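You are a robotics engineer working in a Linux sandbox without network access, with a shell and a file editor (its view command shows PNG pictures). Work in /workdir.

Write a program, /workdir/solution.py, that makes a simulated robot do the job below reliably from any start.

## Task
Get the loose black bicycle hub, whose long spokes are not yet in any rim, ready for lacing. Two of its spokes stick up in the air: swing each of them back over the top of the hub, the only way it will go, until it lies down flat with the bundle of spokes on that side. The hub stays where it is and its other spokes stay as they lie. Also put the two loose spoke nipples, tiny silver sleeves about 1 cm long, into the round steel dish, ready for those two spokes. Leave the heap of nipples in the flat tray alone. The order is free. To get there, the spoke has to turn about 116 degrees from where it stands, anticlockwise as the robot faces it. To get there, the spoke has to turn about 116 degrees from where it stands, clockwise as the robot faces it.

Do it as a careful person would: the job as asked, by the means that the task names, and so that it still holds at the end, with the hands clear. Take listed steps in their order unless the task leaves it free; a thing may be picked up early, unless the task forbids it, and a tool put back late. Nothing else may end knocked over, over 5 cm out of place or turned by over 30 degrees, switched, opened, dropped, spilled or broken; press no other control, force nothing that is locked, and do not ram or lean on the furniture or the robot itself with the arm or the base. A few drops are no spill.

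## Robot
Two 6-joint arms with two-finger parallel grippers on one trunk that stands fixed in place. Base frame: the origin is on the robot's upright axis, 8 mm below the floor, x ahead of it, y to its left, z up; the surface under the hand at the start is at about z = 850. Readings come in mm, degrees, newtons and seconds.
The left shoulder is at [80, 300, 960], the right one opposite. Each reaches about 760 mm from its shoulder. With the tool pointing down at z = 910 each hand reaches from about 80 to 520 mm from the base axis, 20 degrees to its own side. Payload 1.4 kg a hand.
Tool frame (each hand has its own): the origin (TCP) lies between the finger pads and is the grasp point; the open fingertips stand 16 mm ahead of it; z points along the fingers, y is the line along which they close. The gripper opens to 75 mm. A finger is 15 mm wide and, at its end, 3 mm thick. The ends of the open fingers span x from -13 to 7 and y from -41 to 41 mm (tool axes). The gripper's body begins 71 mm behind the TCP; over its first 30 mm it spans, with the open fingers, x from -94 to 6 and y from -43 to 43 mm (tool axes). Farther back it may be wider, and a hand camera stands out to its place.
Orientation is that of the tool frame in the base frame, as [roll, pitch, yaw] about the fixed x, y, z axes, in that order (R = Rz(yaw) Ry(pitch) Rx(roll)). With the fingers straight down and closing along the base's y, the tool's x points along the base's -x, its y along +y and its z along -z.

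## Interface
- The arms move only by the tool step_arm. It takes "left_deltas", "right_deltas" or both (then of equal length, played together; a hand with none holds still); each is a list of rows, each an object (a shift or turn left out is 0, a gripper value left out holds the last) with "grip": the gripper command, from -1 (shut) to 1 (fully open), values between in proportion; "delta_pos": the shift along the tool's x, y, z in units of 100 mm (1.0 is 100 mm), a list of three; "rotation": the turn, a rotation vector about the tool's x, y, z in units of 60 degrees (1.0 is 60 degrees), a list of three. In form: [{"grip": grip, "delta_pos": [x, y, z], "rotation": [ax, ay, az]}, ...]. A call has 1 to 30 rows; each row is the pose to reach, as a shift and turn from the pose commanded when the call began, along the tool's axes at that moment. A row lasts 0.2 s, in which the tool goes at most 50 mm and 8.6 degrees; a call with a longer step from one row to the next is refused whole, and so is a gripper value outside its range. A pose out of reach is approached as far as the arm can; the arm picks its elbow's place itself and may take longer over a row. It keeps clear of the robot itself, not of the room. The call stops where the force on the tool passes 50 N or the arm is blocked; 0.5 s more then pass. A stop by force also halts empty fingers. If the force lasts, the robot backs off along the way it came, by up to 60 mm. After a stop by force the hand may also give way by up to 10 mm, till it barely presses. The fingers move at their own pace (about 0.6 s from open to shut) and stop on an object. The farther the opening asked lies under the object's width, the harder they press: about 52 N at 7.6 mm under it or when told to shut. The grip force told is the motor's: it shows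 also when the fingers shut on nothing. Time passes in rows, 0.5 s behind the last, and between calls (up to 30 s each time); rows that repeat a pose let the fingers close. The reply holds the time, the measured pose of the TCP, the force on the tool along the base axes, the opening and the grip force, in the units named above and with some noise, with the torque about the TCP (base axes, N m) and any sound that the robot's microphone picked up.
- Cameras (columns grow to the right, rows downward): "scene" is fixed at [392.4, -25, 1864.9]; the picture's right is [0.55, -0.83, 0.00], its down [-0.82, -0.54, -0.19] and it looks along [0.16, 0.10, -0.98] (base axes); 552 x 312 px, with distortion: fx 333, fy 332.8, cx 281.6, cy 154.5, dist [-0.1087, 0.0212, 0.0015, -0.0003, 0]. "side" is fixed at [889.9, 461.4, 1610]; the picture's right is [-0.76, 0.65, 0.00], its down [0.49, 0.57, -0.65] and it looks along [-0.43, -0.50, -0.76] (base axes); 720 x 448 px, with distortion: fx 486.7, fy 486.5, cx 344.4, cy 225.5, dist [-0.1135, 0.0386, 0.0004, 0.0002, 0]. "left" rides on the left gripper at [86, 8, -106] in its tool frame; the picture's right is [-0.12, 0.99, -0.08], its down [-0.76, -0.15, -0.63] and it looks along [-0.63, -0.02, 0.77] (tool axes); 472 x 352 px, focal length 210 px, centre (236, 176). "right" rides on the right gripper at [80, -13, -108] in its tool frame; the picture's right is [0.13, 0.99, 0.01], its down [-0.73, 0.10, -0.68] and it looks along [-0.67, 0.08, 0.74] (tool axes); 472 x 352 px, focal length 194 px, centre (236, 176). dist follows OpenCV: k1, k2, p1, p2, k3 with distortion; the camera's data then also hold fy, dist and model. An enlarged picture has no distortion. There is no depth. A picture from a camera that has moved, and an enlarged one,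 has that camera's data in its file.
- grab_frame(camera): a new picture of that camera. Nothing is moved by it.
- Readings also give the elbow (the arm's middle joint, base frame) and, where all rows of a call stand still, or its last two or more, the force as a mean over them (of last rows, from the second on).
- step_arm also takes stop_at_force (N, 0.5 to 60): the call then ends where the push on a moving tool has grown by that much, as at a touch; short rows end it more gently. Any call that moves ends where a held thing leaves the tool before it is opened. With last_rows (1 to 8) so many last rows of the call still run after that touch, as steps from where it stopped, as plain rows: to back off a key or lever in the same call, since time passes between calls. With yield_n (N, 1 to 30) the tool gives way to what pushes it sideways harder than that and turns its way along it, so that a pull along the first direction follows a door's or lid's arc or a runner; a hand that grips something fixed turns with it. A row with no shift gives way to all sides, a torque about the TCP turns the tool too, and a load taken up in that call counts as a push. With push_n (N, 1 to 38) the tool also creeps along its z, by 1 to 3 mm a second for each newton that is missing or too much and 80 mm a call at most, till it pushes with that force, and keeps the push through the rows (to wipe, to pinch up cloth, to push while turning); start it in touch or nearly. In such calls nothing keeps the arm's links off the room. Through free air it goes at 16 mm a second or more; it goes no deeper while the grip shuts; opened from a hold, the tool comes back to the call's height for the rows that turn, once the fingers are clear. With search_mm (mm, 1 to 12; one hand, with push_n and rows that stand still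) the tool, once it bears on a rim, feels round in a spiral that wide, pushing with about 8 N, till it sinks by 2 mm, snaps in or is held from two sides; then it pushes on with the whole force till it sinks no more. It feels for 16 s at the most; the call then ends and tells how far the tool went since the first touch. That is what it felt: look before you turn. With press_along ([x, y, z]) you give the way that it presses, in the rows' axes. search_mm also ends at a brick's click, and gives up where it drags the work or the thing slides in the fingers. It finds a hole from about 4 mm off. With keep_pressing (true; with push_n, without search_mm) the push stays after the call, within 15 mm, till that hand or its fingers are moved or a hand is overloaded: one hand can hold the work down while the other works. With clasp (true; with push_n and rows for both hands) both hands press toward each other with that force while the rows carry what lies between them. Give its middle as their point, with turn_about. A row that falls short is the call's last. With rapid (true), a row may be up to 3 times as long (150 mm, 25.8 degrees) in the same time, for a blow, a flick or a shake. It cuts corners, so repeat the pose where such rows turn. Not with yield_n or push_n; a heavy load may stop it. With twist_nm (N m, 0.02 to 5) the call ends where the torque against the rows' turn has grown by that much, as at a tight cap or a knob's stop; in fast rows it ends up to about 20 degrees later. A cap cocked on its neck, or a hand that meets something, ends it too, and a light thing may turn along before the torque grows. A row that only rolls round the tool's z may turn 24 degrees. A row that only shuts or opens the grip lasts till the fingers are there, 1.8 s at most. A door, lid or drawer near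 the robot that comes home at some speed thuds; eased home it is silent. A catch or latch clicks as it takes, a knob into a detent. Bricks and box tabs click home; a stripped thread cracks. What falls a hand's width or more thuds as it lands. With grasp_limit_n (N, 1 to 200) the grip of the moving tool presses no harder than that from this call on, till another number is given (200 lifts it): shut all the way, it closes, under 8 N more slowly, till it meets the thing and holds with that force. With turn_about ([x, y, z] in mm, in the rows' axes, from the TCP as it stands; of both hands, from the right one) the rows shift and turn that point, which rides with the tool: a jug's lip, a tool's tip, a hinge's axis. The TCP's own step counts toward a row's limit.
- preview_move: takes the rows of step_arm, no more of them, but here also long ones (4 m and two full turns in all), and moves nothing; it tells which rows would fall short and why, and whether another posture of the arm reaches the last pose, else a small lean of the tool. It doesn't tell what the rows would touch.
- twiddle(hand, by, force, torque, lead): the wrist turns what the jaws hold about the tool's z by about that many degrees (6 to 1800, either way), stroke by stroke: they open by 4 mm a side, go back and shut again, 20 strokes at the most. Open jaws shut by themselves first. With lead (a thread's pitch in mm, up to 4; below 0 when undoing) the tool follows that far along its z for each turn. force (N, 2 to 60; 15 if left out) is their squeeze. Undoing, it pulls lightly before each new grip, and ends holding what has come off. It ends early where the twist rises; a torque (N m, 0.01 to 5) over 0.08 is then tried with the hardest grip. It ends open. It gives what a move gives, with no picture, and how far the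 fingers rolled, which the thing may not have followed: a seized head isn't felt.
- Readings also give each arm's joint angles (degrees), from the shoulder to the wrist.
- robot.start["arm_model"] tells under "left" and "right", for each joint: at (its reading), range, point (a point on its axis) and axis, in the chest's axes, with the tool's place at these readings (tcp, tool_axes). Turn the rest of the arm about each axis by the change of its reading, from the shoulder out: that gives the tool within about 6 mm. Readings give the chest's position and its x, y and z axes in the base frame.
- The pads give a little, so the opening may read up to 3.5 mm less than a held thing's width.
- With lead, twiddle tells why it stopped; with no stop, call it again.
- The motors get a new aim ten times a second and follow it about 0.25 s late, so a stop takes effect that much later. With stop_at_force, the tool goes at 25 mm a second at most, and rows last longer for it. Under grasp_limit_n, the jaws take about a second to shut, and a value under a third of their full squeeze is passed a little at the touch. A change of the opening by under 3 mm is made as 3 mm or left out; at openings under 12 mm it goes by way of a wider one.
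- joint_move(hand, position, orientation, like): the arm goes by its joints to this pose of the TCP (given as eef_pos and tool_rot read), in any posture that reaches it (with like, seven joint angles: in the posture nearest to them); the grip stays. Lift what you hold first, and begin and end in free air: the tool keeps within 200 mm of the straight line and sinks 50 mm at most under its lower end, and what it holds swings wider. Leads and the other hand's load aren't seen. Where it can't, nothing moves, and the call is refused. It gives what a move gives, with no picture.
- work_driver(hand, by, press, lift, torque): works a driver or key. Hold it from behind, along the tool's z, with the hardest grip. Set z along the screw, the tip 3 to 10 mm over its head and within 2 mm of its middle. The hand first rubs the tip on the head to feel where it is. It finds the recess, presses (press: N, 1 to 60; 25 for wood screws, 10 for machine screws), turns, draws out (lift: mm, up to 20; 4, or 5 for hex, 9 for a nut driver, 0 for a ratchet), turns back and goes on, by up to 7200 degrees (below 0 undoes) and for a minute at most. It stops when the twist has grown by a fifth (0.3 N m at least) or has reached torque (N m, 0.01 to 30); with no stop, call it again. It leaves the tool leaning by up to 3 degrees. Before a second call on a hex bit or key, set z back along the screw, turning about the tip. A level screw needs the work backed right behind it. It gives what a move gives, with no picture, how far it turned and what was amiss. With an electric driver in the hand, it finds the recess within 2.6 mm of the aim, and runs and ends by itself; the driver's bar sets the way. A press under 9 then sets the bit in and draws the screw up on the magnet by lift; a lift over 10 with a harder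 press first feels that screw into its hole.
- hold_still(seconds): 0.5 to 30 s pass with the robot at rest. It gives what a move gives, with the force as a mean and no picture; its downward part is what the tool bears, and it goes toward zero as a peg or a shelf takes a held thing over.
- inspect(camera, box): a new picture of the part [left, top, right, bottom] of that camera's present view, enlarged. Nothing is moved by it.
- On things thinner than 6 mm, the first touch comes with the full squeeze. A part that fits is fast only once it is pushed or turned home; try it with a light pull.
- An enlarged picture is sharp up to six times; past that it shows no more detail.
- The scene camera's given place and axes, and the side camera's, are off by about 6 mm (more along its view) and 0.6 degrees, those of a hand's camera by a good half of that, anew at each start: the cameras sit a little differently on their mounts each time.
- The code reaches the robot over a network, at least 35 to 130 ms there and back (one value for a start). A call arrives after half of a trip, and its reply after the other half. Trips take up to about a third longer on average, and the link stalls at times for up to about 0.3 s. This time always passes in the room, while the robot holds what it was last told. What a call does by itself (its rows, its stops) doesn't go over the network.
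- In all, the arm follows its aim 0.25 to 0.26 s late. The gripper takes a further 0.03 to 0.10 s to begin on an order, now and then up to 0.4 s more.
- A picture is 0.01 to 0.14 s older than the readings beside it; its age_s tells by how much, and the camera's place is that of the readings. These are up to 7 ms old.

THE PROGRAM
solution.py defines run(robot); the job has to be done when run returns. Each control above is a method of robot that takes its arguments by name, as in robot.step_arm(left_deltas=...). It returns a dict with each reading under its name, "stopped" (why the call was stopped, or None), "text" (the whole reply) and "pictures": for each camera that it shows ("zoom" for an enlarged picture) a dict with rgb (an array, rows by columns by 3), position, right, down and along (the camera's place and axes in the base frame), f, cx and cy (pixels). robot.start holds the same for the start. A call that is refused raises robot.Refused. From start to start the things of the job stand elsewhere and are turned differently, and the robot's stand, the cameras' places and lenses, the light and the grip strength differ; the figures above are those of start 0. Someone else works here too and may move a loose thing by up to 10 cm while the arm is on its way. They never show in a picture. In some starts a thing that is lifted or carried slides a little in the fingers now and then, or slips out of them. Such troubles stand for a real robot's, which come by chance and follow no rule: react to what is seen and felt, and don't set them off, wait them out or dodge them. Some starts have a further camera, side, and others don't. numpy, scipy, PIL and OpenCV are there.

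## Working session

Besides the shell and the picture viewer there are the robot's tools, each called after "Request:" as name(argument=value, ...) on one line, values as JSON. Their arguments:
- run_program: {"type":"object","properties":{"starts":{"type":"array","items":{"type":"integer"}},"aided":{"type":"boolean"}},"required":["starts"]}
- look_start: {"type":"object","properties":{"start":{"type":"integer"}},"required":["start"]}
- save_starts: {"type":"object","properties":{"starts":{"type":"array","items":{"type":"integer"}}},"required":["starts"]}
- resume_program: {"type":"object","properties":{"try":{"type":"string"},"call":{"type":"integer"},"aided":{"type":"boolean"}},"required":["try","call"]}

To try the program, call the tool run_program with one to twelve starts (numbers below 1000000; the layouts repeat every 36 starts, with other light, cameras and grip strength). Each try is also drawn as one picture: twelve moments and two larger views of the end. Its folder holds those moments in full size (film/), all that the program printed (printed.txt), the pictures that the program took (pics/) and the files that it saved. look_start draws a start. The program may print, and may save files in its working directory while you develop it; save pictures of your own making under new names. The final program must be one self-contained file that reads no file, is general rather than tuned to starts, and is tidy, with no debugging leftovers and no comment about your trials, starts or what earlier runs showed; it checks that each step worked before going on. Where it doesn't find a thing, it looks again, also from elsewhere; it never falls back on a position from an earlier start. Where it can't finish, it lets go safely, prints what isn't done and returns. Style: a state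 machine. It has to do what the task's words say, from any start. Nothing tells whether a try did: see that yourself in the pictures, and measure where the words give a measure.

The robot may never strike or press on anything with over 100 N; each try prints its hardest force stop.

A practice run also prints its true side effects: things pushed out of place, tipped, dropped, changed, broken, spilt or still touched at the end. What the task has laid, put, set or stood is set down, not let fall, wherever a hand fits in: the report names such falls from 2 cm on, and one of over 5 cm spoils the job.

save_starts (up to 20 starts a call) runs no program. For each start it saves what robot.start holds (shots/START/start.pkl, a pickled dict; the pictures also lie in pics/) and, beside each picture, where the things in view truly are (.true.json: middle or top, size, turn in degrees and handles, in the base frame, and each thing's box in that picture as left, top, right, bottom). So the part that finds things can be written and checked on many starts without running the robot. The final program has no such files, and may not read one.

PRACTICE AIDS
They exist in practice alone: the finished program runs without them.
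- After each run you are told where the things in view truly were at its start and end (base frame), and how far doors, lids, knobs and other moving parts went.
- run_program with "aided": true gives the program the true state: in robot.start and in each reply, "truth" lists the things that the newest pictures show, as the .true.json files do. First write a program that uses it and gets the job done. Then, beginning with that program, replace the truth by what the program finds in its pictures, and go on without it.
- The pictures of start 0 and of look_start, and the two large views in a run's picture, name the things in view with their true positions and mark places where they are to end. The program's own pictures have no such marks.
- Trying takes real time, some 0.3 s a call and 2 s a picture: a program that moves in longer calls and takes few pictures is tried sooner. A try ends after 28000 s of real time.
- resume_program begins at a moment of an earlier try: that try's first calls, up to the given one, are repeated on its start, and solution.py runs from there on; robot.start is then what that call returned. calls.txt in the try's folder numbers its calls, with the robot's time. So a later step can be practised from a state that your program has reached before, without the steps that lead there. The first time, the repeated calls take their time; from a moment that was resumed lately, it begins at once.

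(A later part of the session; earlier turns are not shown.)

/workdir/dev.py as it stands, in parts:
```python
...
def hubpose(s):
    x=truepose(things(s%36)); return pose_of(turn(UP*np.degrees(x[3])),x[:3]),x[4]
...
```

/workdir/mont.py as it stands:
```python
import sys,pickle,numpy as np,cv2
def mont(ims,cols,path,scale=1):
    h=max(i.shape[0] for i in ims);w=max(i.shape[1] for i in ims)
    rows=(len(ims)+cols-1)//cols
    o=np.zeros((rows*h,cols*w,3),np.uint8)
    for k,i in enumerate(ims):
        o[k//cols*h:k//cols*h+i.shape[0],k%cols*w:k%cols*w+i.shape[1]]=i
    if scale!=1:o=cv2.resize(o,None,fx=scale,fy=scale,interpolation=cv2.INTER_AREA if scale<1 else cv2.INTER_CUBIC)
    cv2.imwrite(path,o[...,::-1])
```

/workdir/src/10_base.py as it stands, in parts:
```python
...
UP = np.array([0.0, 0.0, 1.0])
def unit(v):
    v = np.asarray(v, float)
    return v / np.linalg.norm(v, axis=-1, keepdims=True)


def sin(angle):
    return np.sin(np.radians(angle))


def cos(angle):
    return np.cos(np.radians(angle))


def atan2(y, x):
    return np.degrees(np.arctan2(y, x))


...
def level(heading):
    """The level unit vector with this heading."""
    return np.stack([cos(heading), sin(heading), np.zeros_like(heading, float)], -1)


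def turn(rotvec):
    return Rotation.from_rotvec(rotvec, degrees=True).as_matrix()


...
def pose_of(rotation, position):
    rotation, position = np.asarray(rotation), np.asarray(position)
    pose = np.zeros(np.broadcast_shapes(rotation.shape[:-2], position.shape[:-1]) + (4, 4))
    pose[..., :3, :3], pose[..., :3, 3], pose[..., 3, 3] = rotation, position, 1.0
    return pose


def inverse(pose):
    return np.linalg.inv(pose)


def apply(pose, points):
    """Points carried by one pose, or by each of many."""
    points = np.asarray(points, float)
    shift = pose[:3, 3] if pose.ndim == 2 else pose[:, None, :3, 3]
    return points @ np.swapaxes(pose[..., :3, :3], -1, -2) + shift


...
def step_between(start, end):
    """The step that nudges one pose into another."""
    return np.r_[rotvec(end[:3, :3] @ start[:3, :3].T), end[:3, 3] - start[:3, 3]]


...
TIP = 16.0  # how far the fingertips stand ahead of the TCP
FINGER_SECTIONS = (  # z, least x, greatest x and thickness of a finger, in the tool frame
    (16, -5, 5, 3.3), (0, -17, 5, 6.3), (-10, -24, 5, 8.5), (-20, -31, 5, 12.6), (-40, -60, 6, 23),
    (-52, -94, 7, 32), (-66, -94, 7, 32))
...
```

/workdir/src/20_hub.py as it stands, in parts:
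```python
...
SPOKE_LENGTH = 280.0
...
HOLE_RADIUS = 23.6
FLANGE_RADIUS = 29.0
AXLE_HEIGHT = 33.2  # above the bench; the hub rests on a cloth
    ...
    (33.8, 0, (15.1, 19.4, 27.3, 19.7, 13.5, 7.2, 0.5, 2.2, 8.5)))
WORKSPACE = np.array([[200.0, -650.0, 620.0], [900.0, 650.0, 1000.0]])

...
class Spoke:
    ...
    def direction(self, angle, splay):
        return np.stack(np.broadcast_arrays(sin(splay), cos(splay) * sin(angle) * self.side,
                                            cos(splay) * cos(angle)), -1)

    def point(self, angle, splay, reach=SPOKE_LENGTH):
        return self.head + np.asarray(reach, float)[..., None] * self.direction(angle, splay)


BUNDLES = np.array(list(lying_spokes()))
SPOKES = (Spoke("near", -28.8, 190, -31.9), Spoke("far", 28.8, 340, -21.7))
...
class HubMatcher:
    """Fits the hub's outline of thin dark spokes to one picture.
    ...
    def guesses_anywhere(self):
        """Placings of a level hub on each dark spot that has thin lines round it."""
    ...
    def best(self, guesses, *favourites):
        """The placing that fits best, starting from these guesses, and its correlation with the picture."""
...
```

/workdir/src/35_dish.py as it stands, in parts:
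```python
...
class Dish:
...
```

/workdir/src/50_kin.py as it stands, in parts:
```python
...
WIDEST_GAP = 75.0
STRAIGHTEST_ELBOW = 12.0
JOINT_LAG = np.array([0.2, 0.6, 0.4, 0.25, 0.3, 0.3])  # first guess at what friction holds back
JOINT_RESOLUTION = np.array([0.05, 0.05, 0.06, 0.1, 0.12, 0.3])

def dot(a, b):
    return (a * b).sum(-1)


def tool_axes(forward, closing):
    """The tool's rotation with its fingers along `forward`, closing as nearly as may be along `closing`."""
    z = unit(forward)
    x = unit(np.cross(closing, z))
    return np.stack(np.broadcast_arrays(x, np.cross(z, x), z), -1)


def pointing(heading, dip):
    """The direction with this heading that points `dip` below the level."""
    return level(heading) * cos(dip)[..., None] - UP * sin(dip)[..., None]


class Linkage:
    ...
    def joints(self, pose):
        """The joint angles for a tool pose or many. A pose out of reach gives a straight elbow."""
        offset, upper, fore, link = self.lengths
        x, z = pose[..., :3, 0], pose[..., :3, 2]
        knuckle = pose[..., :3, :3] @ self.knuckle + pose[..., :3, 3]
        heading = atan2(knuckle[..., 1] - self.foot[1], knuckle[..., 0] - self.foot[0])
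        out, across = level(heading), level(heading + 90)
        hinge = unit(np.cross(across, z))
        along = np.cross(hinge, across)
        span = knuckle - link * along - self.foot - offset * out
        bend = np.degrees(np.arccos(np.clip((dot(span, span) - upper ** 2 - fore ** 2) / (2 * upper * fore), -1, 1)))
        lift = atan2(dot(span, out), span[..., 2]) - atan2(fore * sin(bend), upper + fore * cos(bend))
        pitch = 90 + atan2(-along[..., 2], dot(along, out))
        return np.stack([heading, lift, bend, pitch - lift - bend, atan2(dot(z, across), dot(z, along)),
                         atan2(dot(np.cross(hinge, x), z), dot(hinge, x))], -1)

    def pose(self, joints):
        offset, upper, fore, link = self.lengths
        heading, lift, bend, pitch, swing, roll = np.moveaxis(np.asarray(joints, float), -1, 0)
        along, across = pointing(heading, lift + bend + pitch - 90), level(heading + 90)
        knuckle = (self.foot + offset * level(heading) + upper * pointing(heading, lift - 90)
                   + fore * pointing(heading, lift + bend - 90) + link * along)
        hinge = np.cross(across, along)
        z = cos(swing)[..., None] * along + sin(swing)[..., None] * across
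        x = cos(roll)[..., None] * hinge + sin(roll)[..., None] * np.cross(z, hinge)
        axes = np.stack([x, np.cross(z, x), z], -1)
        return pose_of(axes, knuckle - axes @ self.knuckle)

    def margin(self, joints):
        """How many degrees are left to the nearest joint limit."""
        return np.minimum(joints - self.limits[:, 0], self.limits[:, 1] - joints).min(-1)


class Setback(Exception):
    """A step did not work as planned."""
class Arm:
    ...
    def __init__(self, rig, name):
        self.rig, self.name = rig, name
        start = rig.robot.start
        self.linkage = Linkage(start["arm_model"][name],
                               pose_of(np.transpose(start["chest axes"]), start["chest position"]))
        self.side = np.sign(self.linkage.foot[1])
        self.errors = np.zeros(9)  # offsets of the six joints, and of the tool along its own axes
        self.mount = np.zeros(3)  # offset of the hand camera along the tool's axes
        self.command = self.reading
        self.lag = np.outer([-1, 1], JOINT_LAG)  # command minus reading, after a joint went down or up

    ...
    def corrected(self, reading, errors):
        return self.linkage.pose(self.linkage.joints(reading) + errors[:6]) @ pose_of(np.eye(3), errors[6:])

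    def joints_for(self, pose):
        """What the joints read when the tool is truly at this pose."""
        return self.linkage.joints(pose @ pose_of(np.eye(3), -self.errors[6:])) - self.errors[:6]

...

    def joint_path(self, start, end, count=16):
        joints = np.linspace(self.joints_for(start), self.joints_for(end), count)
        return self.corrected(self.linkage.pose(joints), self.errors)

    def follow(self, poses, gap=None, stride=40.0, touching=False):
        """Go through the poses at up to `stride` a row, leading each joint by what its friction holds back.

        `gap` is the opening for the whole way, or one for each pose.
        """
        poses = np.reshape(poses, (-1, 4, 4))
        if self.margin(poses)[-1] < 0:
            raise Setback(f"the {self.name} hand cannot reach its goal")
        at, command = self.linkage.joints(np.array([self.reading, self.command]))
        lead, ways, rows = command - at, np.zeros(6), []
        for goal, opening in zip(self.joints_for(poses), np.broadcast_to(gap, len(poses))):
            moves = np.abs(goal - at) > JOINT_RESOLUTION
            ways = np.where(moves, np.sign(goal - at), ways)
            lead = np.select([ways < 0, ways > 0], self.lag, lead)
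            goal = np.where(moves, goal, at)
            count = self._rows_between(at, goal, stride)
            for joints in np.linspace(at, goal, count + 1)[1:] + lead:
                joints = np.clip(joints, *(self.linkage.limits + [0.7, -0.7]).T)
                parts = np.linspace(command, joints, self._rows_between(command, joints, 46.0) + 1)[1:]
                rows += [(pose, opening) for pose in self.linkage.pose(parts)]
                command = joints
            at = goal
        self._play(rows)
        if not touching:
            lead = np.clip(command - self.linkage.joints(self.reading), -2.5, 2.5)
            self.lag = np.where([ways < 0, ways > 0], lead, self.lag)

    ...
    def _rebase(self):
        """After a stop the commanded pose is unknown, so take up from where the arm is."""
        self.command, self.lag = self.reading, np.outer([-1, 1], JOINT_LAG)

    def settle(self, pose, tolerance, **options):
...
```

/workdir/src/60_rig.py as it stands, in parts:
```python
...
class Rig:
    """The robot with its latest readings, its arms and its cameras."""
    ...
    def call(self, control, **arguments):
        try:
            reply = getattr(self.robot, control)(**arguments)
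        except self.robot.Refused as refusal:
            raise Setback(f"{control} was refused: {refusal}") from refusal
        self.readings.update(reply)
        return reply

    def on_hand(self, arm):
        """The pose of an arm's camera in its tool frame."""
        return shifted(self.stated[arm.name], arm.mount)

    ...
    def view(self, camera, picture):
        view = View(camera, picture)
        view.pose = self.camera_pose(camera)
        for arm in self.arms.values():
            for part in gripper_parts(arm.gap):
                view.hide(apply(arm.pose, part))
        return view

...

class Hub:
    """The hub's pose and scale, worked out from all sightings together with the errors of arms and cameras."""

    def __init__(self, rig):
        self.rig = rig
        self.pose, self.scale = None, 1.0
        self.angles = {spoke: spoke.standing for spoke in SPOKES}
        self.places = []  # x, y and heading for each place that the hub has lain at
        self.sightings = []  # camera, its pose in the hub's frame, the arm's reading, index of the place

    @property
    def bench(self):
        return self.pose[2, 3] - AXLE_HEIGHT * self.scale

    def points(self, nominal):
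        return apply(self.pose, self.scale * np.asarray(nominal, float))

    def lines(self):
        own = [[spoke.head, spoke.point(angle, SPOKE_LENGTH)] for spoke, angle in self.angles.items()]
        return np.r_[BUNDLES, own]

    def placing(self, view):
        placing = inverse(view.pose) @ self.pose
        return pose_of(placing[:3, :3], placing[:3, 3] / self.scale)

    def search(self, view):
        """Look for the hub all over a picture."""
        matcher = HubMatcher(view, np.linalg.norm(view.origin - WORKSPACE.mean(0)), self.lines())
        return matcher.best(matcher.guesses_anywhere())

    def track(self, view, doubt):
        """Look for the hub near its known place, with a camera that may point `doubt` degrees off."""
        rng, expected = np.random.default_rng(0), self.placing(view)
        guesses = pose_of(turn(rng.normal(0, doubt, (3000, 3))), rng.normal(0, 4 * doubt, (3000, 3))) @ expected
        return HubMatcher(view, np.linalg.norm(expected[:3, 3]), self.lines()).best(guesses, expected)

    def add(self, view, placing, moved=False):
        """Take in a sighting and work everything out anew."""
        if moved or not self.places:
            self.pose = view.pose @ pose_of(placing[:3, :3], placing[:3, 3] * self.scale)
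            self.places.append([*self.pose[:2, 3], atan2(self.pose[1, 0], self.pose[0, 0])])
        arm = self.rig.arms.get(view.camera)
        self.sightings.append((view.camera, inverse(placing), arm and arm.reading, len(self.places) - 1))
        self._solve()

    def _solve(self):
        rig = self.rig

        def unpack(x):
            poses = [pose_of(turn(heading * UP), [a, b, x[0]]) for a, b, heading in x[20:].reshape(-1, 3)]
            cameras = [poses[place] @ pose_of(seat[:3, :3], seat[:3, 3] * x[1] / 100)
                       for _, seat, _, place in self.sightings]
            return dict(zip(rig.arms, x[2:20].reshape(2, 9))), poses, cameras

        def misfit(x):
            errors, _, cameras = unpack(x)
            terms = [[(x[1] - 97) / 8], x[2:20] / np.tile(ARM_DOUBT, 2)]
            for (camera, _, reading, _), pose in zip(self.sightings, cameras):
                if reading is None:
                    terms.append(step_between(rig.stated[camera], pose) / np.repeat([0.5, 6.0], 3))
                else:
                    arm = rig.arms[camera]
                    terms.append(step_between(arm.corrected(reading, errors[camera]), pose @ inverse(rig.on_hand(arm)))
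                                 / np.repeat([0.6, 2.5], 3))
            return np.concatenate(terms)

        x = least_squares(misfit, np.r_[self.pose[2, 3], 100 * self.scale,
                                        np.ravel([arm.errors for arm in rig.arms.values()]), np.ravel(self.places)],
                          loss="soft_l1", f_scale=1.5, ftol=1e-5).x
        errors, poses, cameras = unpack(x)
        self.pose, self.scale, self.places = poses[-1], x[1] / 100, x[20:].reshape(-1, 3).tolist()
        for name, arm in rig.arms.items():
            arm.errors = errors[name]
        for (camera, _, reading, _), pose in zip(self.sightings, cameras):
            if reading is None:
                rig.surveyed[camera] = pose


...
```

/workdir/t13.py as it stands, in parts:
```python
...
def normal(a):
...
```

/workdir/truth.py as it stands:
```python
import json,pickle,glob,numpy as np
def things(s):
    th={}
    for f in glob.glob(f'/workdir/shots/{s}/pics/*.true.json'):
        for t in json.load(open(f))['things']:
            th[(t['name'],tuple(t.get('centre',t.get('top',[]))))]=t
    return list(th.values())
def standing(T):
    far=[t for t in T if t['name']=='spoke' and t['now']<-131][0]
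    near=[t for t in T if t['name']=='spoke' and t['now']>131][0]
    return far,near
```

```bash
cd /workdir && python - <<'E'
s=open('src/50_kin.py').read()
s=s.replace("self.errors = np.zeros(9)  # offsets of the six joints, and of the tool along its own axes","self.errors = np.zeros(6)  # true joint angles minus their readings")
s=s.replace("return self.linkage.pose(self.linkage.joints(reading) + errors[:6]) @ pose_of(np.eye(3), errors[6:])","return self.linkage.pose(self.linkage.joints(reading) + errors)")
s=s.replace("return self.linkage.joints(pose @ pose_of(np.eye(3), -self.errors[6:])) - self.errors[:6]","return self.linkage.joints(pose) - self.errors")
a=s.index("    def joint_path("); b=s.index("    def follow(")
s=s[:a]+s[b:]
s=s.replace('''        """After a stop the commanded pose is unknown, so take up from where the arm is."""
        self.command, self.lag = self.reading, np.outer([-1, 1], JOINT_LAG)
''','''        """After a stop the commanded pose is unknown, so command the pose that the arm is in."""
        self.command, self.lag = self.reading, np.outer([-1, 1], JOINT_LAG)
        self.rig.call("joint_move", hand=self.name, position=list(self.rig.readings[self.name + "_eef_pos"]),
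                      orientation=list(self.rig.readings[self.name + "_tool_rot"]))
''')
s=s.replace("JOINT_RESOLUTION =","JOINT_DOUBT = np.array([0.7, 0.8, 1.0, 2.5, 2.5, 2.5])  # how far a joint may be from its reading\nJOINT_RESOLUTION =")
open('src/50_kin.py','w').write(s)

s=open('src/60_rig.py').read()
a=s.index("class Hub:")
s=s[:a]+'''class Hub:
    """The hub's pose and scale, worked out from all sightings together with the errors of arms and cameras."""

    def __init__(self, rig):
        self.rig = rig
        self.pose, self.scale = None, 1.0
        self.raised = {spoke: (spoke.stop, spoke.splay) for spoke in SPOKES}  # angle and splay
        self.places = []  # x, y and heading for each place that the hub has lain at
        self.sightings = []  # camera, its pose in the hub's frame, the arm's reading, index of the place

    @property
    def bench(self):
        return self.pose[2, 3] - AXLE_HEIGHT * self.scale

    @property
    def heading(self):
        return atan2(self.pose[1, 0], self.pose[0, 0])

    def points(self, nominal):
        return apply(self.pose, self.scale * np.asarray(nominal, float))

    def lines(self):
        return np.array([*BUNDLES, *([spoke.head, spoke.point(*stance)] for spoke, stance in self.raised.items())])

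    def placing(self, view):
        placing = inverse(view.pose) @ self.pose
        return pose_of(placing[:3, :3], placing[:3, 3] / self.scale)

    def match(self, view):
        """The hub's placing in a picture, looked for near its known place and then all over; None if not found."""
        if self.pose is None:
            matcher = HubMatcher(view, np.linalg.norm(view.origin - WORKSPACE.mean(0)), self.lines())
        else:
            rng, expected = np.random.default_rng(0), self.placing(view)
            matcher = HubMatcher(view, np.linalg.norm(expected[:3, 3]), self.lines())
            guesses = pose_of(turn(rng.normal(0, 3, (3000, 3))), rng.normal(0, 12, (3000, 3))) @ expected
            placing, score = matcher.best(guesses, expected)
            if score > GOOD_MATCH:
                return placing
        placing, score = matcher.best(matcher.guesses_anywhere())
        return placing if score > GOOD_MATCH else None

    def add(self, view, placing):
        """Take in a sighting, and tell whether it shows that the hub was moved."""
        seen = view.pose @ pose_of(placing[:3, :3], placing[:3, 3] * self.scale)
        arm = self.rig.arms.get(view.camera)
        surveyed = any(camera == view.camera for camera, *_ in self.sightings)
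        moved = False
        if self.places:
            step = step_between(self.pose, seen)
            moved = np.linalg.norm(step[2:5] * [3, 1, 1]) > ((30 if arm else 12) if surveyed else 120)
        if moved or not self.places:
            self.pose = seen
            self.places.append([*seen[:2, 3], self.heading])
        if moved or arm or not surveyed:
            self.sightings.append((view.camera, inverse(placing), arm and arm.reading, len(self.places) - 1))
            self._solve()
        return moved

    def _solve(self):
        rig = self.rig

        def unpack(x):
            poses = [pose_of(turn(heading * UP), [a, b, x[0]]) for a, b, heading in x[14:].reshape(-1, 3)]
            cameras = [poses[place] @ pose_of(seat[:3, :3], seat[:3, 3] * x[1] / 100)
                       for _, seat, _, place in self.sightings]
            return dict(zip(rig.arms, x[2:14].reshape(2, 6))), poses, cameras

        def misfit(x):
            errors, _, cameras = unpack(x)
            terms = [[(x[1] - 97) / 8], x[2:14] / np.tile(JOINT_DOUBT, 2)]
            for (camera, _, reading, _), pose in zip(self.sightings, cameras):
                if reading is None:
                    terms.append(step_between(rig.stated[camera], pose) / np.repeat([0.35, 5.0], 3))
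                else:
                    arm = rig.arms[camera]
                    terms.append(step_between(arm.corrected(reading, errors[camera]), pose @ inverse(rig.on_hand(arm)))
                                 / np.repeat([0.6, 3.0], 3))
            return np.concatenate(terms)

        x = least_squares(misfit, np.r_[self.pose[2, 3], 100 * self.scale,
                                        np.ravel([arm.errors for arm in rig.arms.values()]), np.ravel(self.places)],
                          loss="soft_l1", f_scale=1.5, ftol=1e-5).x
        errors, poses, cameras = unpack(x)
        self.pose, self.scale, self.places = poses[-1], x[1] / 100, x[14:].reshape(-1, 3).tolist()
        for name, arm in rig.arms.items():
            arm.errors = errors[name]
        for (camera, _, reading, _), pose in zip(self.sightings, cameras):
            if reading is None:
                rig.surveyed[camera] = pose
'''
open('src/60_rig.py','w').write(s)
s=open('src/20_hub.py').read()
s=s.replace("WORKSPACE = ","GOOD_MATCH = 0.55\nWORKSPACE = ")
open('src/20_hub.py','w').write(s)
E
cat > src/70_plan.py <<'E'


# ---------------------------------------------------------------- planning

SAFE_DISTANCE = 35.0
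LEAST_MARGIN = 5.0  # to a joint's limit
CAGE_DEPTH = 22.0  # how far behind the fingertips the spoke rides
OPEN_CAGE, NARROW_CAGE = 50.0, 13.0
LAYING_REACH, LAYING_ANGLE = 235.0, 85.0


def hand_outline(gap):
    """Spheres (x, y, z, radius) along the edges of the fingers and round the palm and the camera's boom."""
    z = np.array([16, 8, 0, -10, -20, -30, -40, -46, -52, -66, -85])
    levels, *profile = np.transpose(FINGER_SECTIONS)
    back, front, thick = (np.interp(-z, -levels, values) for values in profile)
    fingers = [np.c_[x, side * np.minimum(gap / 2 + thick, 60), z, 0 * z]
               for x in (back, (back + front) / 2, front) for side in (-1, 1)]
    boom = [[x, 0, -110, radius] for x, radius in ((-44, 40), (10, 12), (35, 12), (60, 12), (90, 26))]
    return np.vstack(fingers + [boom])


def distance_to_line(points, start, end):
    share = np.clip(dot(points - start, end - start) / dot(end - start, end - start), 0, 1)
    return np.linalg.norm(points - start - share[..., None] * (end - start), axis=-1)


def ramp(value, start, end):
    return np.clip((value - start) / (end - start), 0, 1)


class Planner:
    """Chooses poses and routes that the arms reach and that keep clear of everything known."""

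    def __init__(self, rig, hub):
        self.rig, self.hub = rig, hub
        self.dish = None
        self.rng = np.random.default_rng(0)

    def _distances(self, arm, points):
        """How far the points are from each thing."""
        hub, dish = self.hub, self.dish
        yield "bench", points[..., 2] - hub.bench
        yield "plinth", np.linalg.norm(np.maximum(np.abs(points - PLINTH[0]) - PLINTH[1], 0), axis=-1)
        x, y, z = np.moveaxis(apply(inverse(hub.pose), points) / hub.scale, -1, 0)
        out = ramp(np.abs(y), HOLE_RADIUS, SPOKE_LENGTH)
        yield "bundles", hub.scale * np.max([z - FLANGE_RADIUS + 55 * out, np.abs(y) - SPOKE_LENGTH - HOLE_RADIUS,
                                             0.9 * (np.abs(x) - 40 - 125 * out)], axis=0)
        yield "axle", distance_to_line(points, *hub.points([[-80, 0, 0], [80, 0, 0]])) - 11
        for spoke, stance in hub.raised.items():
            yield spoke, distance_to_line(points, *hub.points([spoke.head, spoke.point(*stance)]))
        if dish:
            own = points - dish.centre
            section = np.stack([np.hypot(own[..., 0], own[..., 1]), own[..., 2]], -1)
            yield "dish", distance_to_line(section, np.array([0.85 * dish.radius, 0]),
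                                           np.array([dish.radius, dish.height]))
        for other in self.rig.arms.values():
            if other is not arm:
                chain = [*other.linkage.skeleton(other.linkage.joints(other.pose))[0], apply(other.pose, [0, 0, -70])]
                yield "arm", np.min([distance_to_line(points, a, b) - radius for a, b, radius
                                     in zip(chain, chain[1:], (55, 80, 110))], axis=0)

    def clearance(self, arm, poses, gap, ignoring=()):
        """How far the arm stays from everything, for each of these tool poses."""
        flat, hand = poses.reshape(-1, 4, 4), hand_outline(gap)
        elbow, wrist, knuckle = arm.linkage.skeleton(arm.linkage.joints(flat))[0]
        links = np.stack([knuckle, *np.linspace(wrist, elbow, 4)], 1)
        points, radii = np.hstack([apply(flat, hand[:, :3]), links]), np.r_[hand[:, 3], 55, 45, 40, 40, 45]
        nearest = np.min([d for name, d in self._distances(arm, points) if name not in ignoring], axis=0)
        return (nearest - radii).min(-1).reshape(poses.shape[:-2])

    def first_safe(self, arm, poses, distance):
        safe = (arm.margin(poses) > LEAST_MARGIN) & (self.clearance(arm, poses, OPEN_CAGE) > distance)
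        if not safe.any():
            raise Setback(f"the {arm.name} hand has no safe pose there")
        return poses[safe.argmax()]

    def route(self, arm, goal, gap):
        """A curve through the joint angles from here to the goal, as direct as safety allows."""
        start, end = arm.linkage.joints(np.array([arm.pose, goal]))
        share = np.linspace(0, 1, int(np.clip(np.abs((end - start) * [3, 3, 2, 1.5, 1, 1]).max() / 6, 5, 40)))[:, None]
        for spread in np.linspace(0, 70, 300):
            detour = spread * self.rng.normal(size=6)
            poses = arm.linkage.pose(start + share * (end - start) + 2 * share * (1 - share) * detour)
            margin, clearance = arm.margin(poses), self.clearance(arm, poses, gap)
            gone = np.r_[0, np.linalg.norm(np.diff(poses[:, :3, 3], axis=0), axis=1).cumsum()]
            needed = np.minimum(clearance[0] + 0.2 * gone, clearance[-1] + 0.2 * (gone[-1] - gone)) - 3
            if (clearance > np.minimum(needed, SAFE_DISTANCE)).all() and margin.min() >= min(2, *margin[[0, -1]]):
                return poses[1:]
        raise Setback(f"the {arm.name} hand has no safe route")

    def rest(self, arm):
        """A pose high up and out of the way."""
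        poses = arm.linkage.pose([[arm.side * heading, lift, 95, 75, 0, 0]
                                  for lift in (-30, -45) for heading in (25, 45, 5, 65, -15)])
        return self.first_safe(arm, poses, 2 * SAFE_DISTANCE)

    def lookout(self, arm, target, distance, heading, dip, roll=0.0, clearance=2 * SAFE_DISTANCE):
        """A safe pose whose camera sees the target past the fingers, as nearly as may be in the wished way."""
        changes = unit(self.rng.normal(size=(900, 4))) * np.linspace(0, 4, 900)[:, None] * [30, 14, 8, 20]
        distance, heading, dip, roll = (changes + [distance, heading, dip, roll]).T
        sight = pointing(heading, dip)
        axes = tool_axes(sight, level(heading + 90)) @ turn(roll[:, None] * UP) @ turn([0, 18, 0])
        poses = pose_of(axes, target - distance[:, None] * sight - axes @ self.rig.on_hand(arm)[:3, 3])
        return self.first_safe(arm, poses, clearance)

    def sweep(self, arm, spoke):
        """The poses that carry a spoke over the hub loosely between the fingers, and what speaks against them.

        The spoke can also tip along the axle. So until it is well past upright, the fingers keep their
        place on it and point as nearly along the axle as the arm allows.
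        """
        first, splay = self.hub.raised[spoke]
        angle = np.linspace(first, LAYING_ANGLE, 28)
        splay = splay + (-1.0 - splay) * ramp(angle, first + 3, max(first + 15, -5))
        options = np.array(list(itertools.product((220, 190, 160, 130, 105), (5, -3, -10, -17, -24, -32),
                                                  (-20, -10, 0, 12, 25), (33, 40, 48), (-20, 0, 12, 25))), float)
        reach, slant, tilt, last_slant, last_tilt = options.T[..., None]
        reach = reach + (LAYING_REACH - reach) * ramp(angle, 20, 65)
        slant = slant * (1 - ramp(angle, 20, 65)) + last_slant * ramp(angle, 45, LAYING_ANGLE)
        tilt = tilt + (last_tilt - tilt) * ramp(angle, first, LAYING_ANGLE)
        along, onward = spoke.direction(angle, splay), spoke.direction(angle + 90, 0.0)
        across = spoke.direction(angle, splay + 90) * cos(slant)[..., None] + onward * sin(slant)[..., None]
        forward = across * cos(tilt)[..., None] + along * sin(tilt)[..., None]
        axes = self.hub.pose[:3, :3] @ tool_axes(forward, np.cross(along, forward))
        poses = pose_of(axes, self.hub.points(spoke.point(angle, splay, reach)) - axes @ [-6, 0, TIP - CAGE_DEPTH])
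        costs = (((options - [220, 5, 0, 33, 12]) / [60, 12, 30, 10, 25]) ** 2).sum(-1)
        margin = arm.margin(poses).min(-1)
        costs += np.where(margin > LEAST_MARGIN, 8 * ramp(margin, 20, LEAST_MARGIN) ** 2, np.inf)
        for index in np.argsort(costs)[:np.isfinite(costs).sum()]:
            if (self.clearance(arm, poses[index], NARROW_CAGE, (spoke, "bundles", "bench")).min() > 14
                    and self.clearance(arm, poses[index], NARROW_CAGE, (spoke,)).min() > 5):
                return poses[index], costs[index]
        return None, np.inf
E
python - <<'E'
s=open('/workdir/src/50_kin.py').read()
a=s.index("    def pose(self, joints):"); b=s.index("    def margin(self, joints):")
s=s[:a]+'''    def skeleton(self, joints):
        """Where the elbow, the wrist and the knuckle are, and the tool's axes."""
        offset, upper, fore, link = self.lengths
        heading, lift, bend, pitch, swing, roll = np.moveaxis(np.asarray(joints, float), -1, 0)
        along, across = pointing(heading, lift + bend + pitch - 90), level(heading + 90)
        elbow = self.foot + offset * level(heading) + upper * pointing(heading, lift - 90)
        wrist = elbow + fore * pointing(heading, lift + bend - 90)
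        hinge = np.cross(across, along)
        z = cos(swing)[..., None] * along + sin(swing)[..., None] * across
        x = cos(roll)[..., None] * hinge + sin(roll)[..., None] * np.cross(z, hinge)
        return (elbow, wrist, wrist + link * along), np.stack([x, np.cross(z, x), z], -1)

    def pose(self, joints):
        (_, _, knuckle), axes = self.skeleton(joints)
        return pose_of(axes, knuckle - axes @ self.knuckle)

'''+s[b:]
s=s.replace("STRAIGHTEST_ELBOW =","PLINTH = np.array([[0.0, 0.0, 828.0], [180.0, 435.0, 35.0]])  # middle and half sizes of the plate under the arms\nSTRAIGHTEST_ELBOW =")
open('/workdir/src/50_kin.py','w').write(s)
E
cat >> dev.py <<'E'
class Fake:
    class Refused(Exception): pass
    def __init__(s,st): s.start=st
def world(s):
    rig=Rig(Fake(start(s))); hub=Hub(rig); hub.pose,hub.scale=hubpose(s); pl=Planner(rig,hub)
    d=[t for t in things(s) if 'dish' in t['name']][0]; pl.dish=Dish(np.r_[d['centre'][:2],hub.bench],d['size'][0]/2,d['size'][2])
    return rig,hub,pl
def put(arm,T):
    arm.rig.readings[arm.name+'_eef_pos']=T[:3,3]; arm.rig.readings[arm.name+'_tool_rot']=Rotation.from_matrix(T[:3,:3]).as_euler('xyz',degrees=True)
E
cat > t16.py <<'E'
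import re
src=open('src/70_plan.py').read().replace("return poses[index], costs[index]","self.dbg=(options[index],margin[index]); return poses[index], costs[index]")
import dev; exec(src,dev.__dict__)
from dev import *
for s in range(36):
    rig,hub,pl=world(s); t0=time.time(); line=f'{s:2d} '
    for a in rig.arms.values(): put(a,pl.rest(a))
    for sp in SPOKES:
        R=[]
        for a in rig.arms.values(): pl.dbg=None; p,c=pl.sweep(a,sp); R.append((c,a.name,p,pl.dbg))
        c,n,p,d=min(R,key=lambda r:r[0]); a=rig.arms[n]
        line+=f'| {n:5s} {c:4.1f} '+(str(d[0].astype(int))+' m%3.0f cl%3.0f'%(d[1],pl.clearance(a,p,13,(sp,)).min()) if d else '')
        del hub.raised[sp]
    print(line,'%.1fs'%(time.time()-t0))
E
python t16.py
```

```text
 0 | right 10.5 [105 -17  12  33 -20] m 13 cl  7| left   6.0 [190 -10  12  33  12] m  9 cl 12 0.4s
 1 | right  0.9 [220   5   0  33   0] m 16 cl 11| left   0.1 [220   5 -10  33  12] m 19 cl  8 0.2s
 2 | left   0.1 [220   5 -10  33  12] m 23 cl 11| left   1.0 [220   5 -20  33   0] m 17 cl  7 0.2s
 3 | right  0.4 [190   5  12  33  12] m 26 cl 16| left   inf  1.2s
 4 | right  0.8 [220   5   0  33   0] m 16 cl 11| left   0.7 [220   5 -20  33   0] m 21 cl  7 0.4s
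 5 | right  1.6 [190  -3  25  33   0] m 19 cl 10| left   0.0 [220   5   0  33  12] m 24 cl 12 0.2s
 6 | right  2.0 [190   5  12  33 -20] m 21 cl 12| left   0.1 [220   5 -10  33  12] m 20 cl  8 0.6s
 7 | left   0.1 [220   5 -10  33  12] m 24 cl 12| left   0.7 [220   5 -20  33   0] m 20 cl  7 0.2s
 8 | left   1.2 [220   5 -10  33  12] m 14 cl 11| left   1.6 [220   5 -20  33   0] m 15 cl  7 0.2s
 9 | right  1.6 [220   5   0  33 -20] m 23 cl 12| left   0.4 [220   5 -10  33   0] m 19 cl  7 0.3s
10 | right  1.6 [220   5   0  33 -20] m 25 cl 12| left   0.5 [220   5 -10  33   0] m 18 cl  7 0.5s
11 | right  0.9 [190  -3  12  33  12] m 20 cl 16| left   2.2 [190 -10  12  33  12] m 17 cl 12 0.2s
12 | right  1.5 [160   5   0  33   0] m 17 cl 12| left   0.1 [220   5 -10  33  12] m 20 cl  8 0.6s
13 | right  2.8 [190  -3  12  33 -20] m 17 cl 12| left   0.2 [220   5   0  33   0] m 23 cl  7 0.7s
14 | right  0.9 [220   5 -10  33   0] m 16 cl 11| left   0.0 [220   5   0  33  12] m 19 cl  7 0.2s
15 | right  0.2 [220   5  12  33  12] m 21 cl 16| left   2.2 [190 -10  12  33  12] m 17 cl 12 0.2s
16 | right  0.7 [190   5  12  33   0] m 18 cl 14| left   0.0 [220   5   0  33  12] m 22 cl 10 0.2s
17 | left   3.7 [220  -3 -20  33   0] m 11 cl 12| left   4.3 [220   5 -20  33 -20] m 12 cl  8 0.2s
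18 | right  3.4 [220 -10  12  33 -20] m 19 cl 11| left   0.3 [220   5 -10  33   0] m 22 cl  7 0.3s
19 | right  2.2 [190 -10  12  33   0] m 20 cl 14| left   0.2 [220   5  12  33  12] m 25 cl 11 0.2s
20 | right  1.2 [190   5 -20  33   0] m 17 cl 11| left   0.2 [220   5   0  33  12] m 17 cl  8 0.2s
21 | right  0.7 [220   5 -10  33   0] m 17 cl 12| left   0.3 [220   5 -10  33   0] m 22 cl  8 0.5s
22 | right  0.4 [190   5  12  33  12] m 21 cl 15| left   0.0 [220   5   0  33  12] m 28 cl 11 0.2s
23 | right  0.2 [220   5  12  33  12] m 21 cl 16| left   6.3 [190 -17  12  33  12] m 12 cl 11 0.3s
24 | right  0.4 [190   5  12  33  12] m 25 cl 16| left   3.7 [190 -10  12  33  12] m 13 cl 12 0.2s
25 | left   0.1 [220   5 -10  33  12] m 21 cl 11| left   0.6 [220   5 -10  33   0] m 17 cl  7 0.2s
26 | right  1.6 [220   5   0  33 -20] m 24 cl 12| left   0.6 [220   5 -10  33   0] m 17 cl  8 0.3s
27 | right  1.6 [220   5   0  33 -20] m 22 cl 12| left   0.3 [220   5 -10  33   0] m 20 cl  7 0.2s
28 | right  0.9 [190  -3  12  33  12] m 21 cl 16| left   1.1 [190  -3  12  33  12] m 17 cl  9 0.1s
29 | right  0.0 [220   5   0  33  12] m 23 cl 16| left   0.2 [220   5  12  33  12] m 23 cl 12 0.1s
30 | left   0.1 [220   5 -10  33  12] m 21 cl 12| left   0.4 [220   5 -10  33   0] m 19 cl  8 0.2s
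31 | right  8.8 [105 -17  12  33 -20] m 23 cl  6| left   inf  0.8s
32 | right  0.4 [190   5  12  33  12] m 20 cl 16| left   0.0 [220   5   0  33  12] m 29 cl 12 0.1s
33 | right  0.2 [220   5  12  33  12] m 20 cl 16| left   0.0 [220   5   0  33  12] m 31 cl 12 0.1s
34 | right  0.5 [190   5  12  33  12] m 18 cl 16| left   0.0 [220   5   0  33  12] m 25 cl 11 0.4s
35 | right  0.9 [190   5 -10  33   0] m 17 cl 12| left   0.2 [220   5 -10  33  12] m 19 cl  8 0.6s
```

```bash
cd /workdir && cat > t17.py <<'E'
import sys
src=open('src/70_plan.py').read().replace("        margin = arm.margin(poses).min(-1)\n","        margin = arm.margin(poses).min(-1); self.all=(options,poses,costs)\n")
import dev; exec(src,dev.__dict__)
from dev import *
names=['bench','plinth','bundles','axle','dish','arm',*SPOKES]
for s,i,n in ((0,0,'right'),(3,1,'left'),(31,0,'right'),(31,1,'left'),(1,1,'left'),(9,0,'right')):
    rig,hub,pl=world(s)
    for a in rig.arms.values(): put(a,pl.rest(a))
    sp=SPOKES[i]
    if i: del hub.raised[SPOKES[0]]
    a=rig.arms[n]; pl.sweep(a,sp); o,p,c=pl.all; m=a.margin(p)
    print(s,n,'feasible',np.isfinite(c).sum(),'best margin per step',m.max(0).round().astype(int))
    for j in (np.argsort(c)[:2] if np.isfinite(c).any() else [m.min(1).argmax()]):
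        print('  ',o[j],m[j].round().astype(int)[::2],{getattr(k,'name',k):(round(cl.min()),int(cl.argmin())) for k in names if k is not sp and (k in hub.raised or type(k)==str) for cl in [pl.clearance(a,p[j],13,[x for x in names if x!=k])]})
E
python t17.py
```

```text
0 right feasible 126 best margin per step [26 30 33 35 38 40 42 44 46 47 49 50 52 54 56 58 60 61 62 64 63 57 52 46 42 37 34 30]
   [105. -10.  25.  33.  12.] [16 23 28 24 21 18 15 16 17 20 34 48 39 28] {'bench': (-16, 11), 'plinth': (139, 0), 'bundles': (4, 0), 'axle': (0, 13), 'dish': (-12, 8), 'arm': (319, 0), 'far': (31, 6)}
   [105. -10.  25.  33.   0.] [16 23 29 28 25 24 22 24 26 30 43 50 39 30] {'bench': (-12, 7), 'plinth': (139, 0), 'bundles': (4, 0), 'axle': (7, 8), 'dish': (1, 6), 'arm': (319, 0), 'far': (31, 6)}
3 left feasible 360 best margin per step [28 30 32 34 36 38 39 42 43 45 47 49 51 53 54 56 57 58 59 60 59 54 50 45 41 38 34 31]
   [105. -10.  12.  33.  12.] [19 25 30 34 32 28 26 26 26 31 43 49 38 29] {'bench': (-14, 10), 'plinth': (157, 0), 'bundles': (-29, 15), 'axle': (1, 12), 'dish': (9, 10), 'arm': (350, 0)}
   [130. -10.  12.  33.  12.] [14 22 28 34 34 30 28 27 27 31 43 49 38 29] {'bench': (11, 10), 'plinth': (156, 0), 'bundles': (-28, 13), 'axle': (-5, 0), 'dish': (34, 10), 'arm': (336, 0)}
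31 right feasible 234 best margin per step [32 34 37 39 41 43 45 46 47 49 51 52 54 55 57 59 60 62 62 64 63 58 52 47 43 39 35 31]
   [130. -10.  25.  33.   0.] [18 26 32 27 24 22 21 22 24 27 40 51 40 32] {'bench': (12, 6), 'plinth': (145, 0), 'bundles': (9, 0), 'axle': (-7, 0), 'dish': (25, 0), 'arm': (324, 0), 'far': (31, 8)}
   [130. -10.  25.  40.   0.] [18 26 32 27 24 22 21 22 24 28 43 50 39 30] {'bench': (12, 6), 'plinth': (145, 0), 'bundles': (9, 0), 'axle': (-7, 0), 'dish': (25, 0), 'arm': (324, 0), 'far': (31, 8)}
31 left feasible 186 best margin per step [22 24 25 26 28 29 31 32 34 35 37 39 40 42 43 44 45 46 47 48 48 47 44 43 40 37 34 29]
   [130. -10.  12.  33.  12.] [16 21 25 29 33 34 33 33 33 38 47 44 40 34] {'bench': (11, 10), 'plinth': (165, 0), 'bundles': (-28, 13), 'axle': (-5, 0), 'dish': (44, 10), 'arm': (397, 0)}
   [130. -10.  12.  33.   0.] [16 21 25 29 33 36 39 40 41 47 46 42 37 30] {'bench': (17, 10), 'plinth': (165, 0), 'bundles': (-20, 13), 'axle': (-5, 0), 'dish': (54, 0), 'arm': (397, 0)}
1 left feasible 960 best margin per step [56 58 59 59 60 61 61 62 63 65 65 65 66 63 60 57 53 50 52 55 58 56 53 49 46 43 39 36]
   [220.   5. -10.  33.  12.] [38 47 52 50 45 39 34 28 22 21 25 32 41 34] {'bench': (19, 27), 'plinth': (194, 19), 'bundles': (8, 27), 'axle': (67, 10), 'dish': (89, 0), 'arm': (263, 0)}
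   [220.   5.   0.  33.   0.] [41 41 41 40 38 36 33 30 26 26 31 37 43 36] {'bench': (20, 27), 'plinth': (185, 0), 'bundles': (7, 27), 'axle': (48, 0), 'dish': (88, 0), 'arm': (275, 0)}
9 right feasible 282 best margin per step [67 68 71 72 73 74 70 65 62 60 59 55 55 51 47 44 40 37 33 35 36 37 37 38 39 37 33 31]
   [220.   5.   0.  33. -20.] [27 28 31 33 38 43 42 37 31 23 25 26 29 32] {'bench': (25, 27), 'plinth': (108, 24), 'bundles': (12, 27), 'axle': (71, 0), 'dish': (51, 0), 'arm': (182, 0), 'far': (27, 10)}
   [220.   5. -10.  33. -20.] [23 26 30 35 40 46 52 45 37 28 28 28 30 32] {'bench': (25, 27), 'plinth': (110, 25), 'bundles': (12, 27), 'axle': (96, 0), 'dish': (67, 0), 'arm': (166, 0), 'far': (27, 10)}
```

```bash
cd /workdir && python - <<'E'
s=open('src/50_kin.py').read()
s=s.replace('''        bend = np.degrees(np.arccos(np.clip((dot(span, span) - upper ** 2 - fore ** 2) / (2 * upper * fore), -1, 1)))
''','''        stretch = (dot(span, span) - upper ** 2 - fore ** 2) / (2 * upper * fore)
        bend = np.degrees(np.arccos(np.clip(stretch, -1, 1)) - np.maximum(stretch - 1, 0))
''').replace("A pose out of reach gives a straight elbow.","Out of reach, the elbow bends below zero.")
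open('src/50_kin.py','w').write(s)
s=open('src/70_plan.py').read()
a=s.index("    def first_safe("); b=s.index("    def route(")
s=s[:a]+'''    def choose(self, arm, build, wish, leeway, gap, room, ignoring=()):
        """Settings as near the wish as keep the poses built from them in reach and `room` away from things.

        Returns those poses and what speaks against them, which is infinite if they are not safe.
        """
        def judge(changes):
            poses = build(*(wish + changes * leeway).T[..., None])
            margin = arm.margin(poses).min(-1)
            share = (self.clearance(arm, poses, gap, ignoring) / room).min(-1)
            costs = ((changes ** 2).sum(-1) + (np.maximum(3 * LEAST_MARGIN - margin, 0) / 1.5) ** 2
                     + (16 * np.maximum(1 - share, 0)) ** 2)
            return poses, costs, (margin > LEAST_MARGIN) & (share > 0.5)

        elite, spread = np.zeros((1, len(wish))), 2.0
        for _ in range(10):
            changes = np.r_[elite, self.rng.choice(elite, 90) + spread * self.rng.normal(size=(90, len(wish)))]
            poses, costs, safe = judge(changes)
            elite, spread = changes[np.argsort(costs)[:5]], 0.72 * spread
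        best = costs.argmin()
        return poses[best], costs[best] if safe[best] else np.inf

'''+s[b:]
a=s.index("    def rest(")
s=s[:a]+'''    def rest(self, arm):
        """A pose high up and out of the way."""
        def build(heading, lift):
            return arm.linkage.pose(np.stack(np.broadcast_arrays(heading, lift, 95, 75, 0, 0), -1))

        return self.choose(arm, build, [25 * arm.side, -30], [20, 8], WIDEST_GAP, 3 * SAFE_DISTANCE)

    def lookout(self, arm, target, distance, heading, dip, roll=0.0):
        """A pose whose camera sees the target past the fingers, as nearly as may be in the wished way."""
        def build(distance, heading, dip, roll):
            sight = pointing(heading, dip)
            axes = tool_axes(sight, level(heading + 90)) @ turn(roll * UP)[:, None] @ turn([0, 18, 0])
            return pose_of(axes, target - distance[..., None] * sight - axes @ self.rig.on_hand(arm)[:3, 3])

        return self.choose(arm, build, [distance, heading, dip, roll], [25, 12, 6, 20], OPEN_CAGE, 2 * SAFE_DISTANCE)

    def sweep(self, arm, spoke):
        """The poses that carry a spoke over the hub, loosely between the fingers.

        The spoke can also tip along the axle. So until it is well past upright, the fingers keep their
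        place on it, and slant as little as the arm allows toward the side it would slip off to.
        """
        first, first_splay = self.hub.raised[spoke]

        def build(reach, last_angle, *leans):
            angle = first + (last_angle - first) * np.linspace(0, 1, 24)
            rising, sinking = ramp(angle, first, 10), ramp(angle, 40, last_angle)
            slant, tilt = (a + (b - a) * rising + (c - b) * sinking for a, b, c in (leans[:3], leans[3:]))
            tilt = np.clip(tilt, -20, 35)[..., None]
            reach = np.minimum(reach + (LAYING_REACH - reach) * ramp(angle, 20, 65), LAYING_REACH)
            splay = first_splay + (-1.5 - first_splay) * ramp(rising, 0.1, 0.7)
            along = spoke.direction(angle, splay)
            across = (spoke.direction(angle, splay + 90) * cos(slant)[..., None]
                      + spoke.direction(angle + 90, 0.0) * sin(slant)[..., None])
            axes = self.hub.pose[:3, :3] @ tool_axes(across * cos(tilt) + along * sin(tilt), np.cross(along, across))
            return pose_of(axes, self.hub.points(spoke.point(angle, splay, reach)) - axes @ [-6, 0, TIP - CAGE_DEPTH])

        return self.choose(arm, build, [220, 87, 5, 0, 32, 0, 0, 8], [40, 2, 9, 8, 6, 15, 15, 15], NARROW_CAGE,
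                           np.r_[[24] * 21, 20, 15, 10], (spoke,))
'''
s=s.replace("LAYING_REACH, LAYING_ANGLE = 235.0, 85.0","LAYING_REACH = 235.0")
open('src/70_plan.py','w').write(s)
E
cat > t16.py <<'E'
import re
src=open('src/70_plan.py').read().replace("        return poses[best], costs","        self.dbg=wish+changes[best]*leeway\n        return poses[best], costs")
import dev; exec(src,dev.__dict__)
from dev import *
for s in range(36):
    rig,hub,pl=world(s); t0=time.time(); line=f'{s:2d} '
    for a in rig.arms.values(): put(a,pl.rest(a)[0][0])
    for sp in SPOKES:
        R=[]
        for a in rig.arms.values(): p,c=pl.sweep(a,sp); R.append((c,a.name,p,pl.dbg))
        c,n,p,d=min(R,key=lambda r:r[0]); a=rig.arms[n]; cl=pl.clearance(a,p,13,(sp,))
        line+=f'| {n[0]} {c:4.1f} '+(str(d.round().astype(int))+' m%3.0f cl%3.0f%3.0f'%(a.margin(p).min(),cl[:20].min(),cl[-1]))
        del hub.raised[sp]
    print(line,'%.1fs'%(time.time()-t0))
E
python t16.py
```

```text
 0 | r 34.0 [109  85 -22 -17  34  11  -8 -12] m 12 cl 21 15| l 31.7 [207  86 -16  -8  18  19  11 -38] m 11 cl 23 10 4.0s
 1 | r  1.1 [224  85   6   2  33   4  -3   3] m 18 cl 27 10| l  1.9 [221  84   6  -1  31   1   2   4] m 20 cl 29 10 3.8s
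 2 | r  1.7 [223  85  -1   3  31   8  -2   7] m 17 cl 27 10| l  2.4 [217  84   6  -1  31  -2  -8   4] m 16 cl 29 10 3.8s
 3 | r  0.5 [201  86   4   0  32   6   1   8] m 16 cl 35 10| l 57.8 [206  83 -29   3  28  23  16 -13] m  8 cl 20 22 3.8s
 4 | r  0.9 [224  85   6   1  31  -4  -5  10] m 16 cl 27 10| l  2.4 [214  84   2  -3  29   0  -6   5] m 15 cl 25 10 4.0s
 5 | r  3.7 [181  86  -6   0  31  12   4   7] m 15 cl 31 13| l  0.8 [219  85   2   0  31   3  -1   8] m 31 cl 41 10 4.0s
 6 | r  1.7 [211  86  -2   3  29   0  -5   8] m 16 cl 29 11| l  1.6 [219  84   4   0  32   0   0   8] m 23 cl 31 10 4.0s
 7 | r  0.9 [223  86   6   3  31   5  -4  10] m 17 cl 28 10| l  2.0 [222  85   3   0  30  -3  -6   3] m 17 cl 36 10 4.0s
 8 | r  1.2 [231  85   1   1  32   0  -5  10] m 19 cl 27 10| l  2.8 [230  84   4   0  31  -6 -13   8] m 18 cl 35 10 3.9s
 9 | r  1.4 [228  85   3  -1  34   0  -9   4] m 15 cl 29 10| l  1.9 [216  84   4   1  30  -1  -6  10] m 20 cl 29 11 4.0s
10 | r  1.8 [244  86   2   5  28   1  -4   5] m 17 cl 27 10| l  2.3 [229  84   4  -2  32  -2  -8   9] m 19 cl 32 10 4.2s
11 | r  3.4 [183  86  -2  -9  29  10  -2   5] m 19 cl 34 11| l  8.1 [218  85 -12  -2  34  21  -4 -11] m 16 cl 29 11 4.1s
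12 | r  1.0 [203  86   2   2  31   6  -2   6] m 17 cl 29 10| l  1.7 [222  85   6  -1  33   1   3  12] m 19 cl 27 10 4.1s
13 | r  4.2 [195  85  -6  -2  37   9   1  11] m 17 cl 28 10| l  2.1 [227  84   0   2  30  -3   2   8] m 22 cl 29 10 4.0s
14 | r  1.3 [223  85   8   5  30  -1  -3  10] m 22 cl 27 10| l  1.9 [217  84   5   0  30  -1  -3   9] m 25 cl 28 10 4.1s
15 | r  0.6 [212  86   1   2  31   3  -6  11] m 15 cl 35 11| l  6.6 [212  85 -13   2  28  17   1   7] m 17 cl 28 12 4.1s
16 | r  1.3 [213  86  -2  -1  32   8   1  12] m 16 cl 33 10| l  0.9 [214  85   5   0  31  -3  -1   9] m 32 cl 37 10 4.3s
17 | l  7.3 [230  85  -7   1  30 -20 -13 -14] m 14 cl 29 11| l  8.4 [232  84  -1   8  35  -7 -26  -6] m 14 cl 53 11 4.1s
18 | l  2.2 [226  85   0   5  32  -2 -10  15] m 16 cl 27 10| l  2.1 [227  84   2   2  30   0  -2   9] m 21 cl 28 10 4.2s
19 | r  3.1 [178  85  -4   0  33   9   1   7] m 15 cl 30 13| l  1.1 [217  85   4   2  30   4  -4   6] m 21 cl 37 10 4.1s
20 | r  1.2 [202  85   8   1  33   5  -5   8] m 16 cl 28 10| l  2.2 [236  84   3   3  30   4   3   8] m 26 cl 29 10 4.1s
21 | r  1.0 [211  86   5   3  29  -3  -4   3] m 20 cl 29 10| l  1.8 [226  85   2  -1  33  -4  -2   8] m 17 cl 32 10 3.3s
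22 | r  0.8 [208  86   1   1  33   8   2  10] m 16 cl 33 10| l  1.2 [224  85   4   0  33  -2  -7   7] m 31 cl 45 10 3.4s
23 | r  0.8 [207  86   0   1  33   3   2   6] m 19 cl 34 11| l 20.6 [201  84 -24 -11  27  15  -7 -18] m 15 cl 25 17 3.4s
24 | r  0.9 [195  86   2  -2  31   6   0   6] m 20 cl 35 11| l 13.9 [209  84 -12  -5  33  19  15 -19] m 14 cl 23 17 3.3s
25 | r  1.3 [228  85   3   3  32   6  -7  11] m 16 cl 27 10| l  2.0 [219  84   1   0  30  -2  -3   7] m 16 cl 31 10 3.3s
26 | r  1.2 [229  85   5   0  34  -1  -8  12] m 15 cl 29 10| l  2.0 [221  85   3   1  31  -4  -6  12] m 19 cl 31 10 3.3s
27 | r  1.6 [228  85   7   4  32   1  -7   0] m 19 cl 27 10| l  1.9 [216  85   6  -1  30  -5  -6  10] m 19 cl 29 10 3.5s
28 | r  2.7 [189  86  -1   8  30   8  -2   4] m 16 cl 34 11| l  7.3 [225  85  -7   0  32  19   3 -18] m 15 cl 36 11 3.6s
29 | r  0.1 [220  86   4   0  32   1   0   6] m 30 cl 34 10| l  2.1 [239  85  -2  -1  31   6  -5  11] m 21 cl 41 12 3.4s
30 | r  0.8 [218  85   4   0  32   3  -3  10] m 16 cl 29 11| l  1.6 [221  85   3   1  30  -1  -4   7] m 19 cl 34 10 3.3s
31 | r 20.6 [124  86 -25   6  41   9  -4  17] m 14 cl 24 11| l 66.7 [203  85 -21  -1  23  20  12 -13] m  5 cl 20 15 3.3s
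32 | r  1.1 [192  86   0   0  30   4  -1   6] m 15 cl 36 11| l  1.0 [218  85   2   3  32  -3   1  11] m 27 cl 40 10 3.2s
33 | r  0.8 [213  86   3   0  29   8   2   7] m 24 cl 35 12| l  0.9 [217  86   2   2  32  -3   4  10] m 32 cl 38 10 3.2s
34 | r  0.7 [214  86   3  -2  31   9  -1   8] m 17 cl 34 10| l  1.0 [228  85   7   3  30  -3  -5  10] m 32 cl 41 10 3.3s
35 | r  0.8 [231  86   3  -2  31   3  -4   7] m 16 cl 29 10| l  1.7 [230  85   3   2  33   2   1   9] m 24 cl 32 10 3.4s
```

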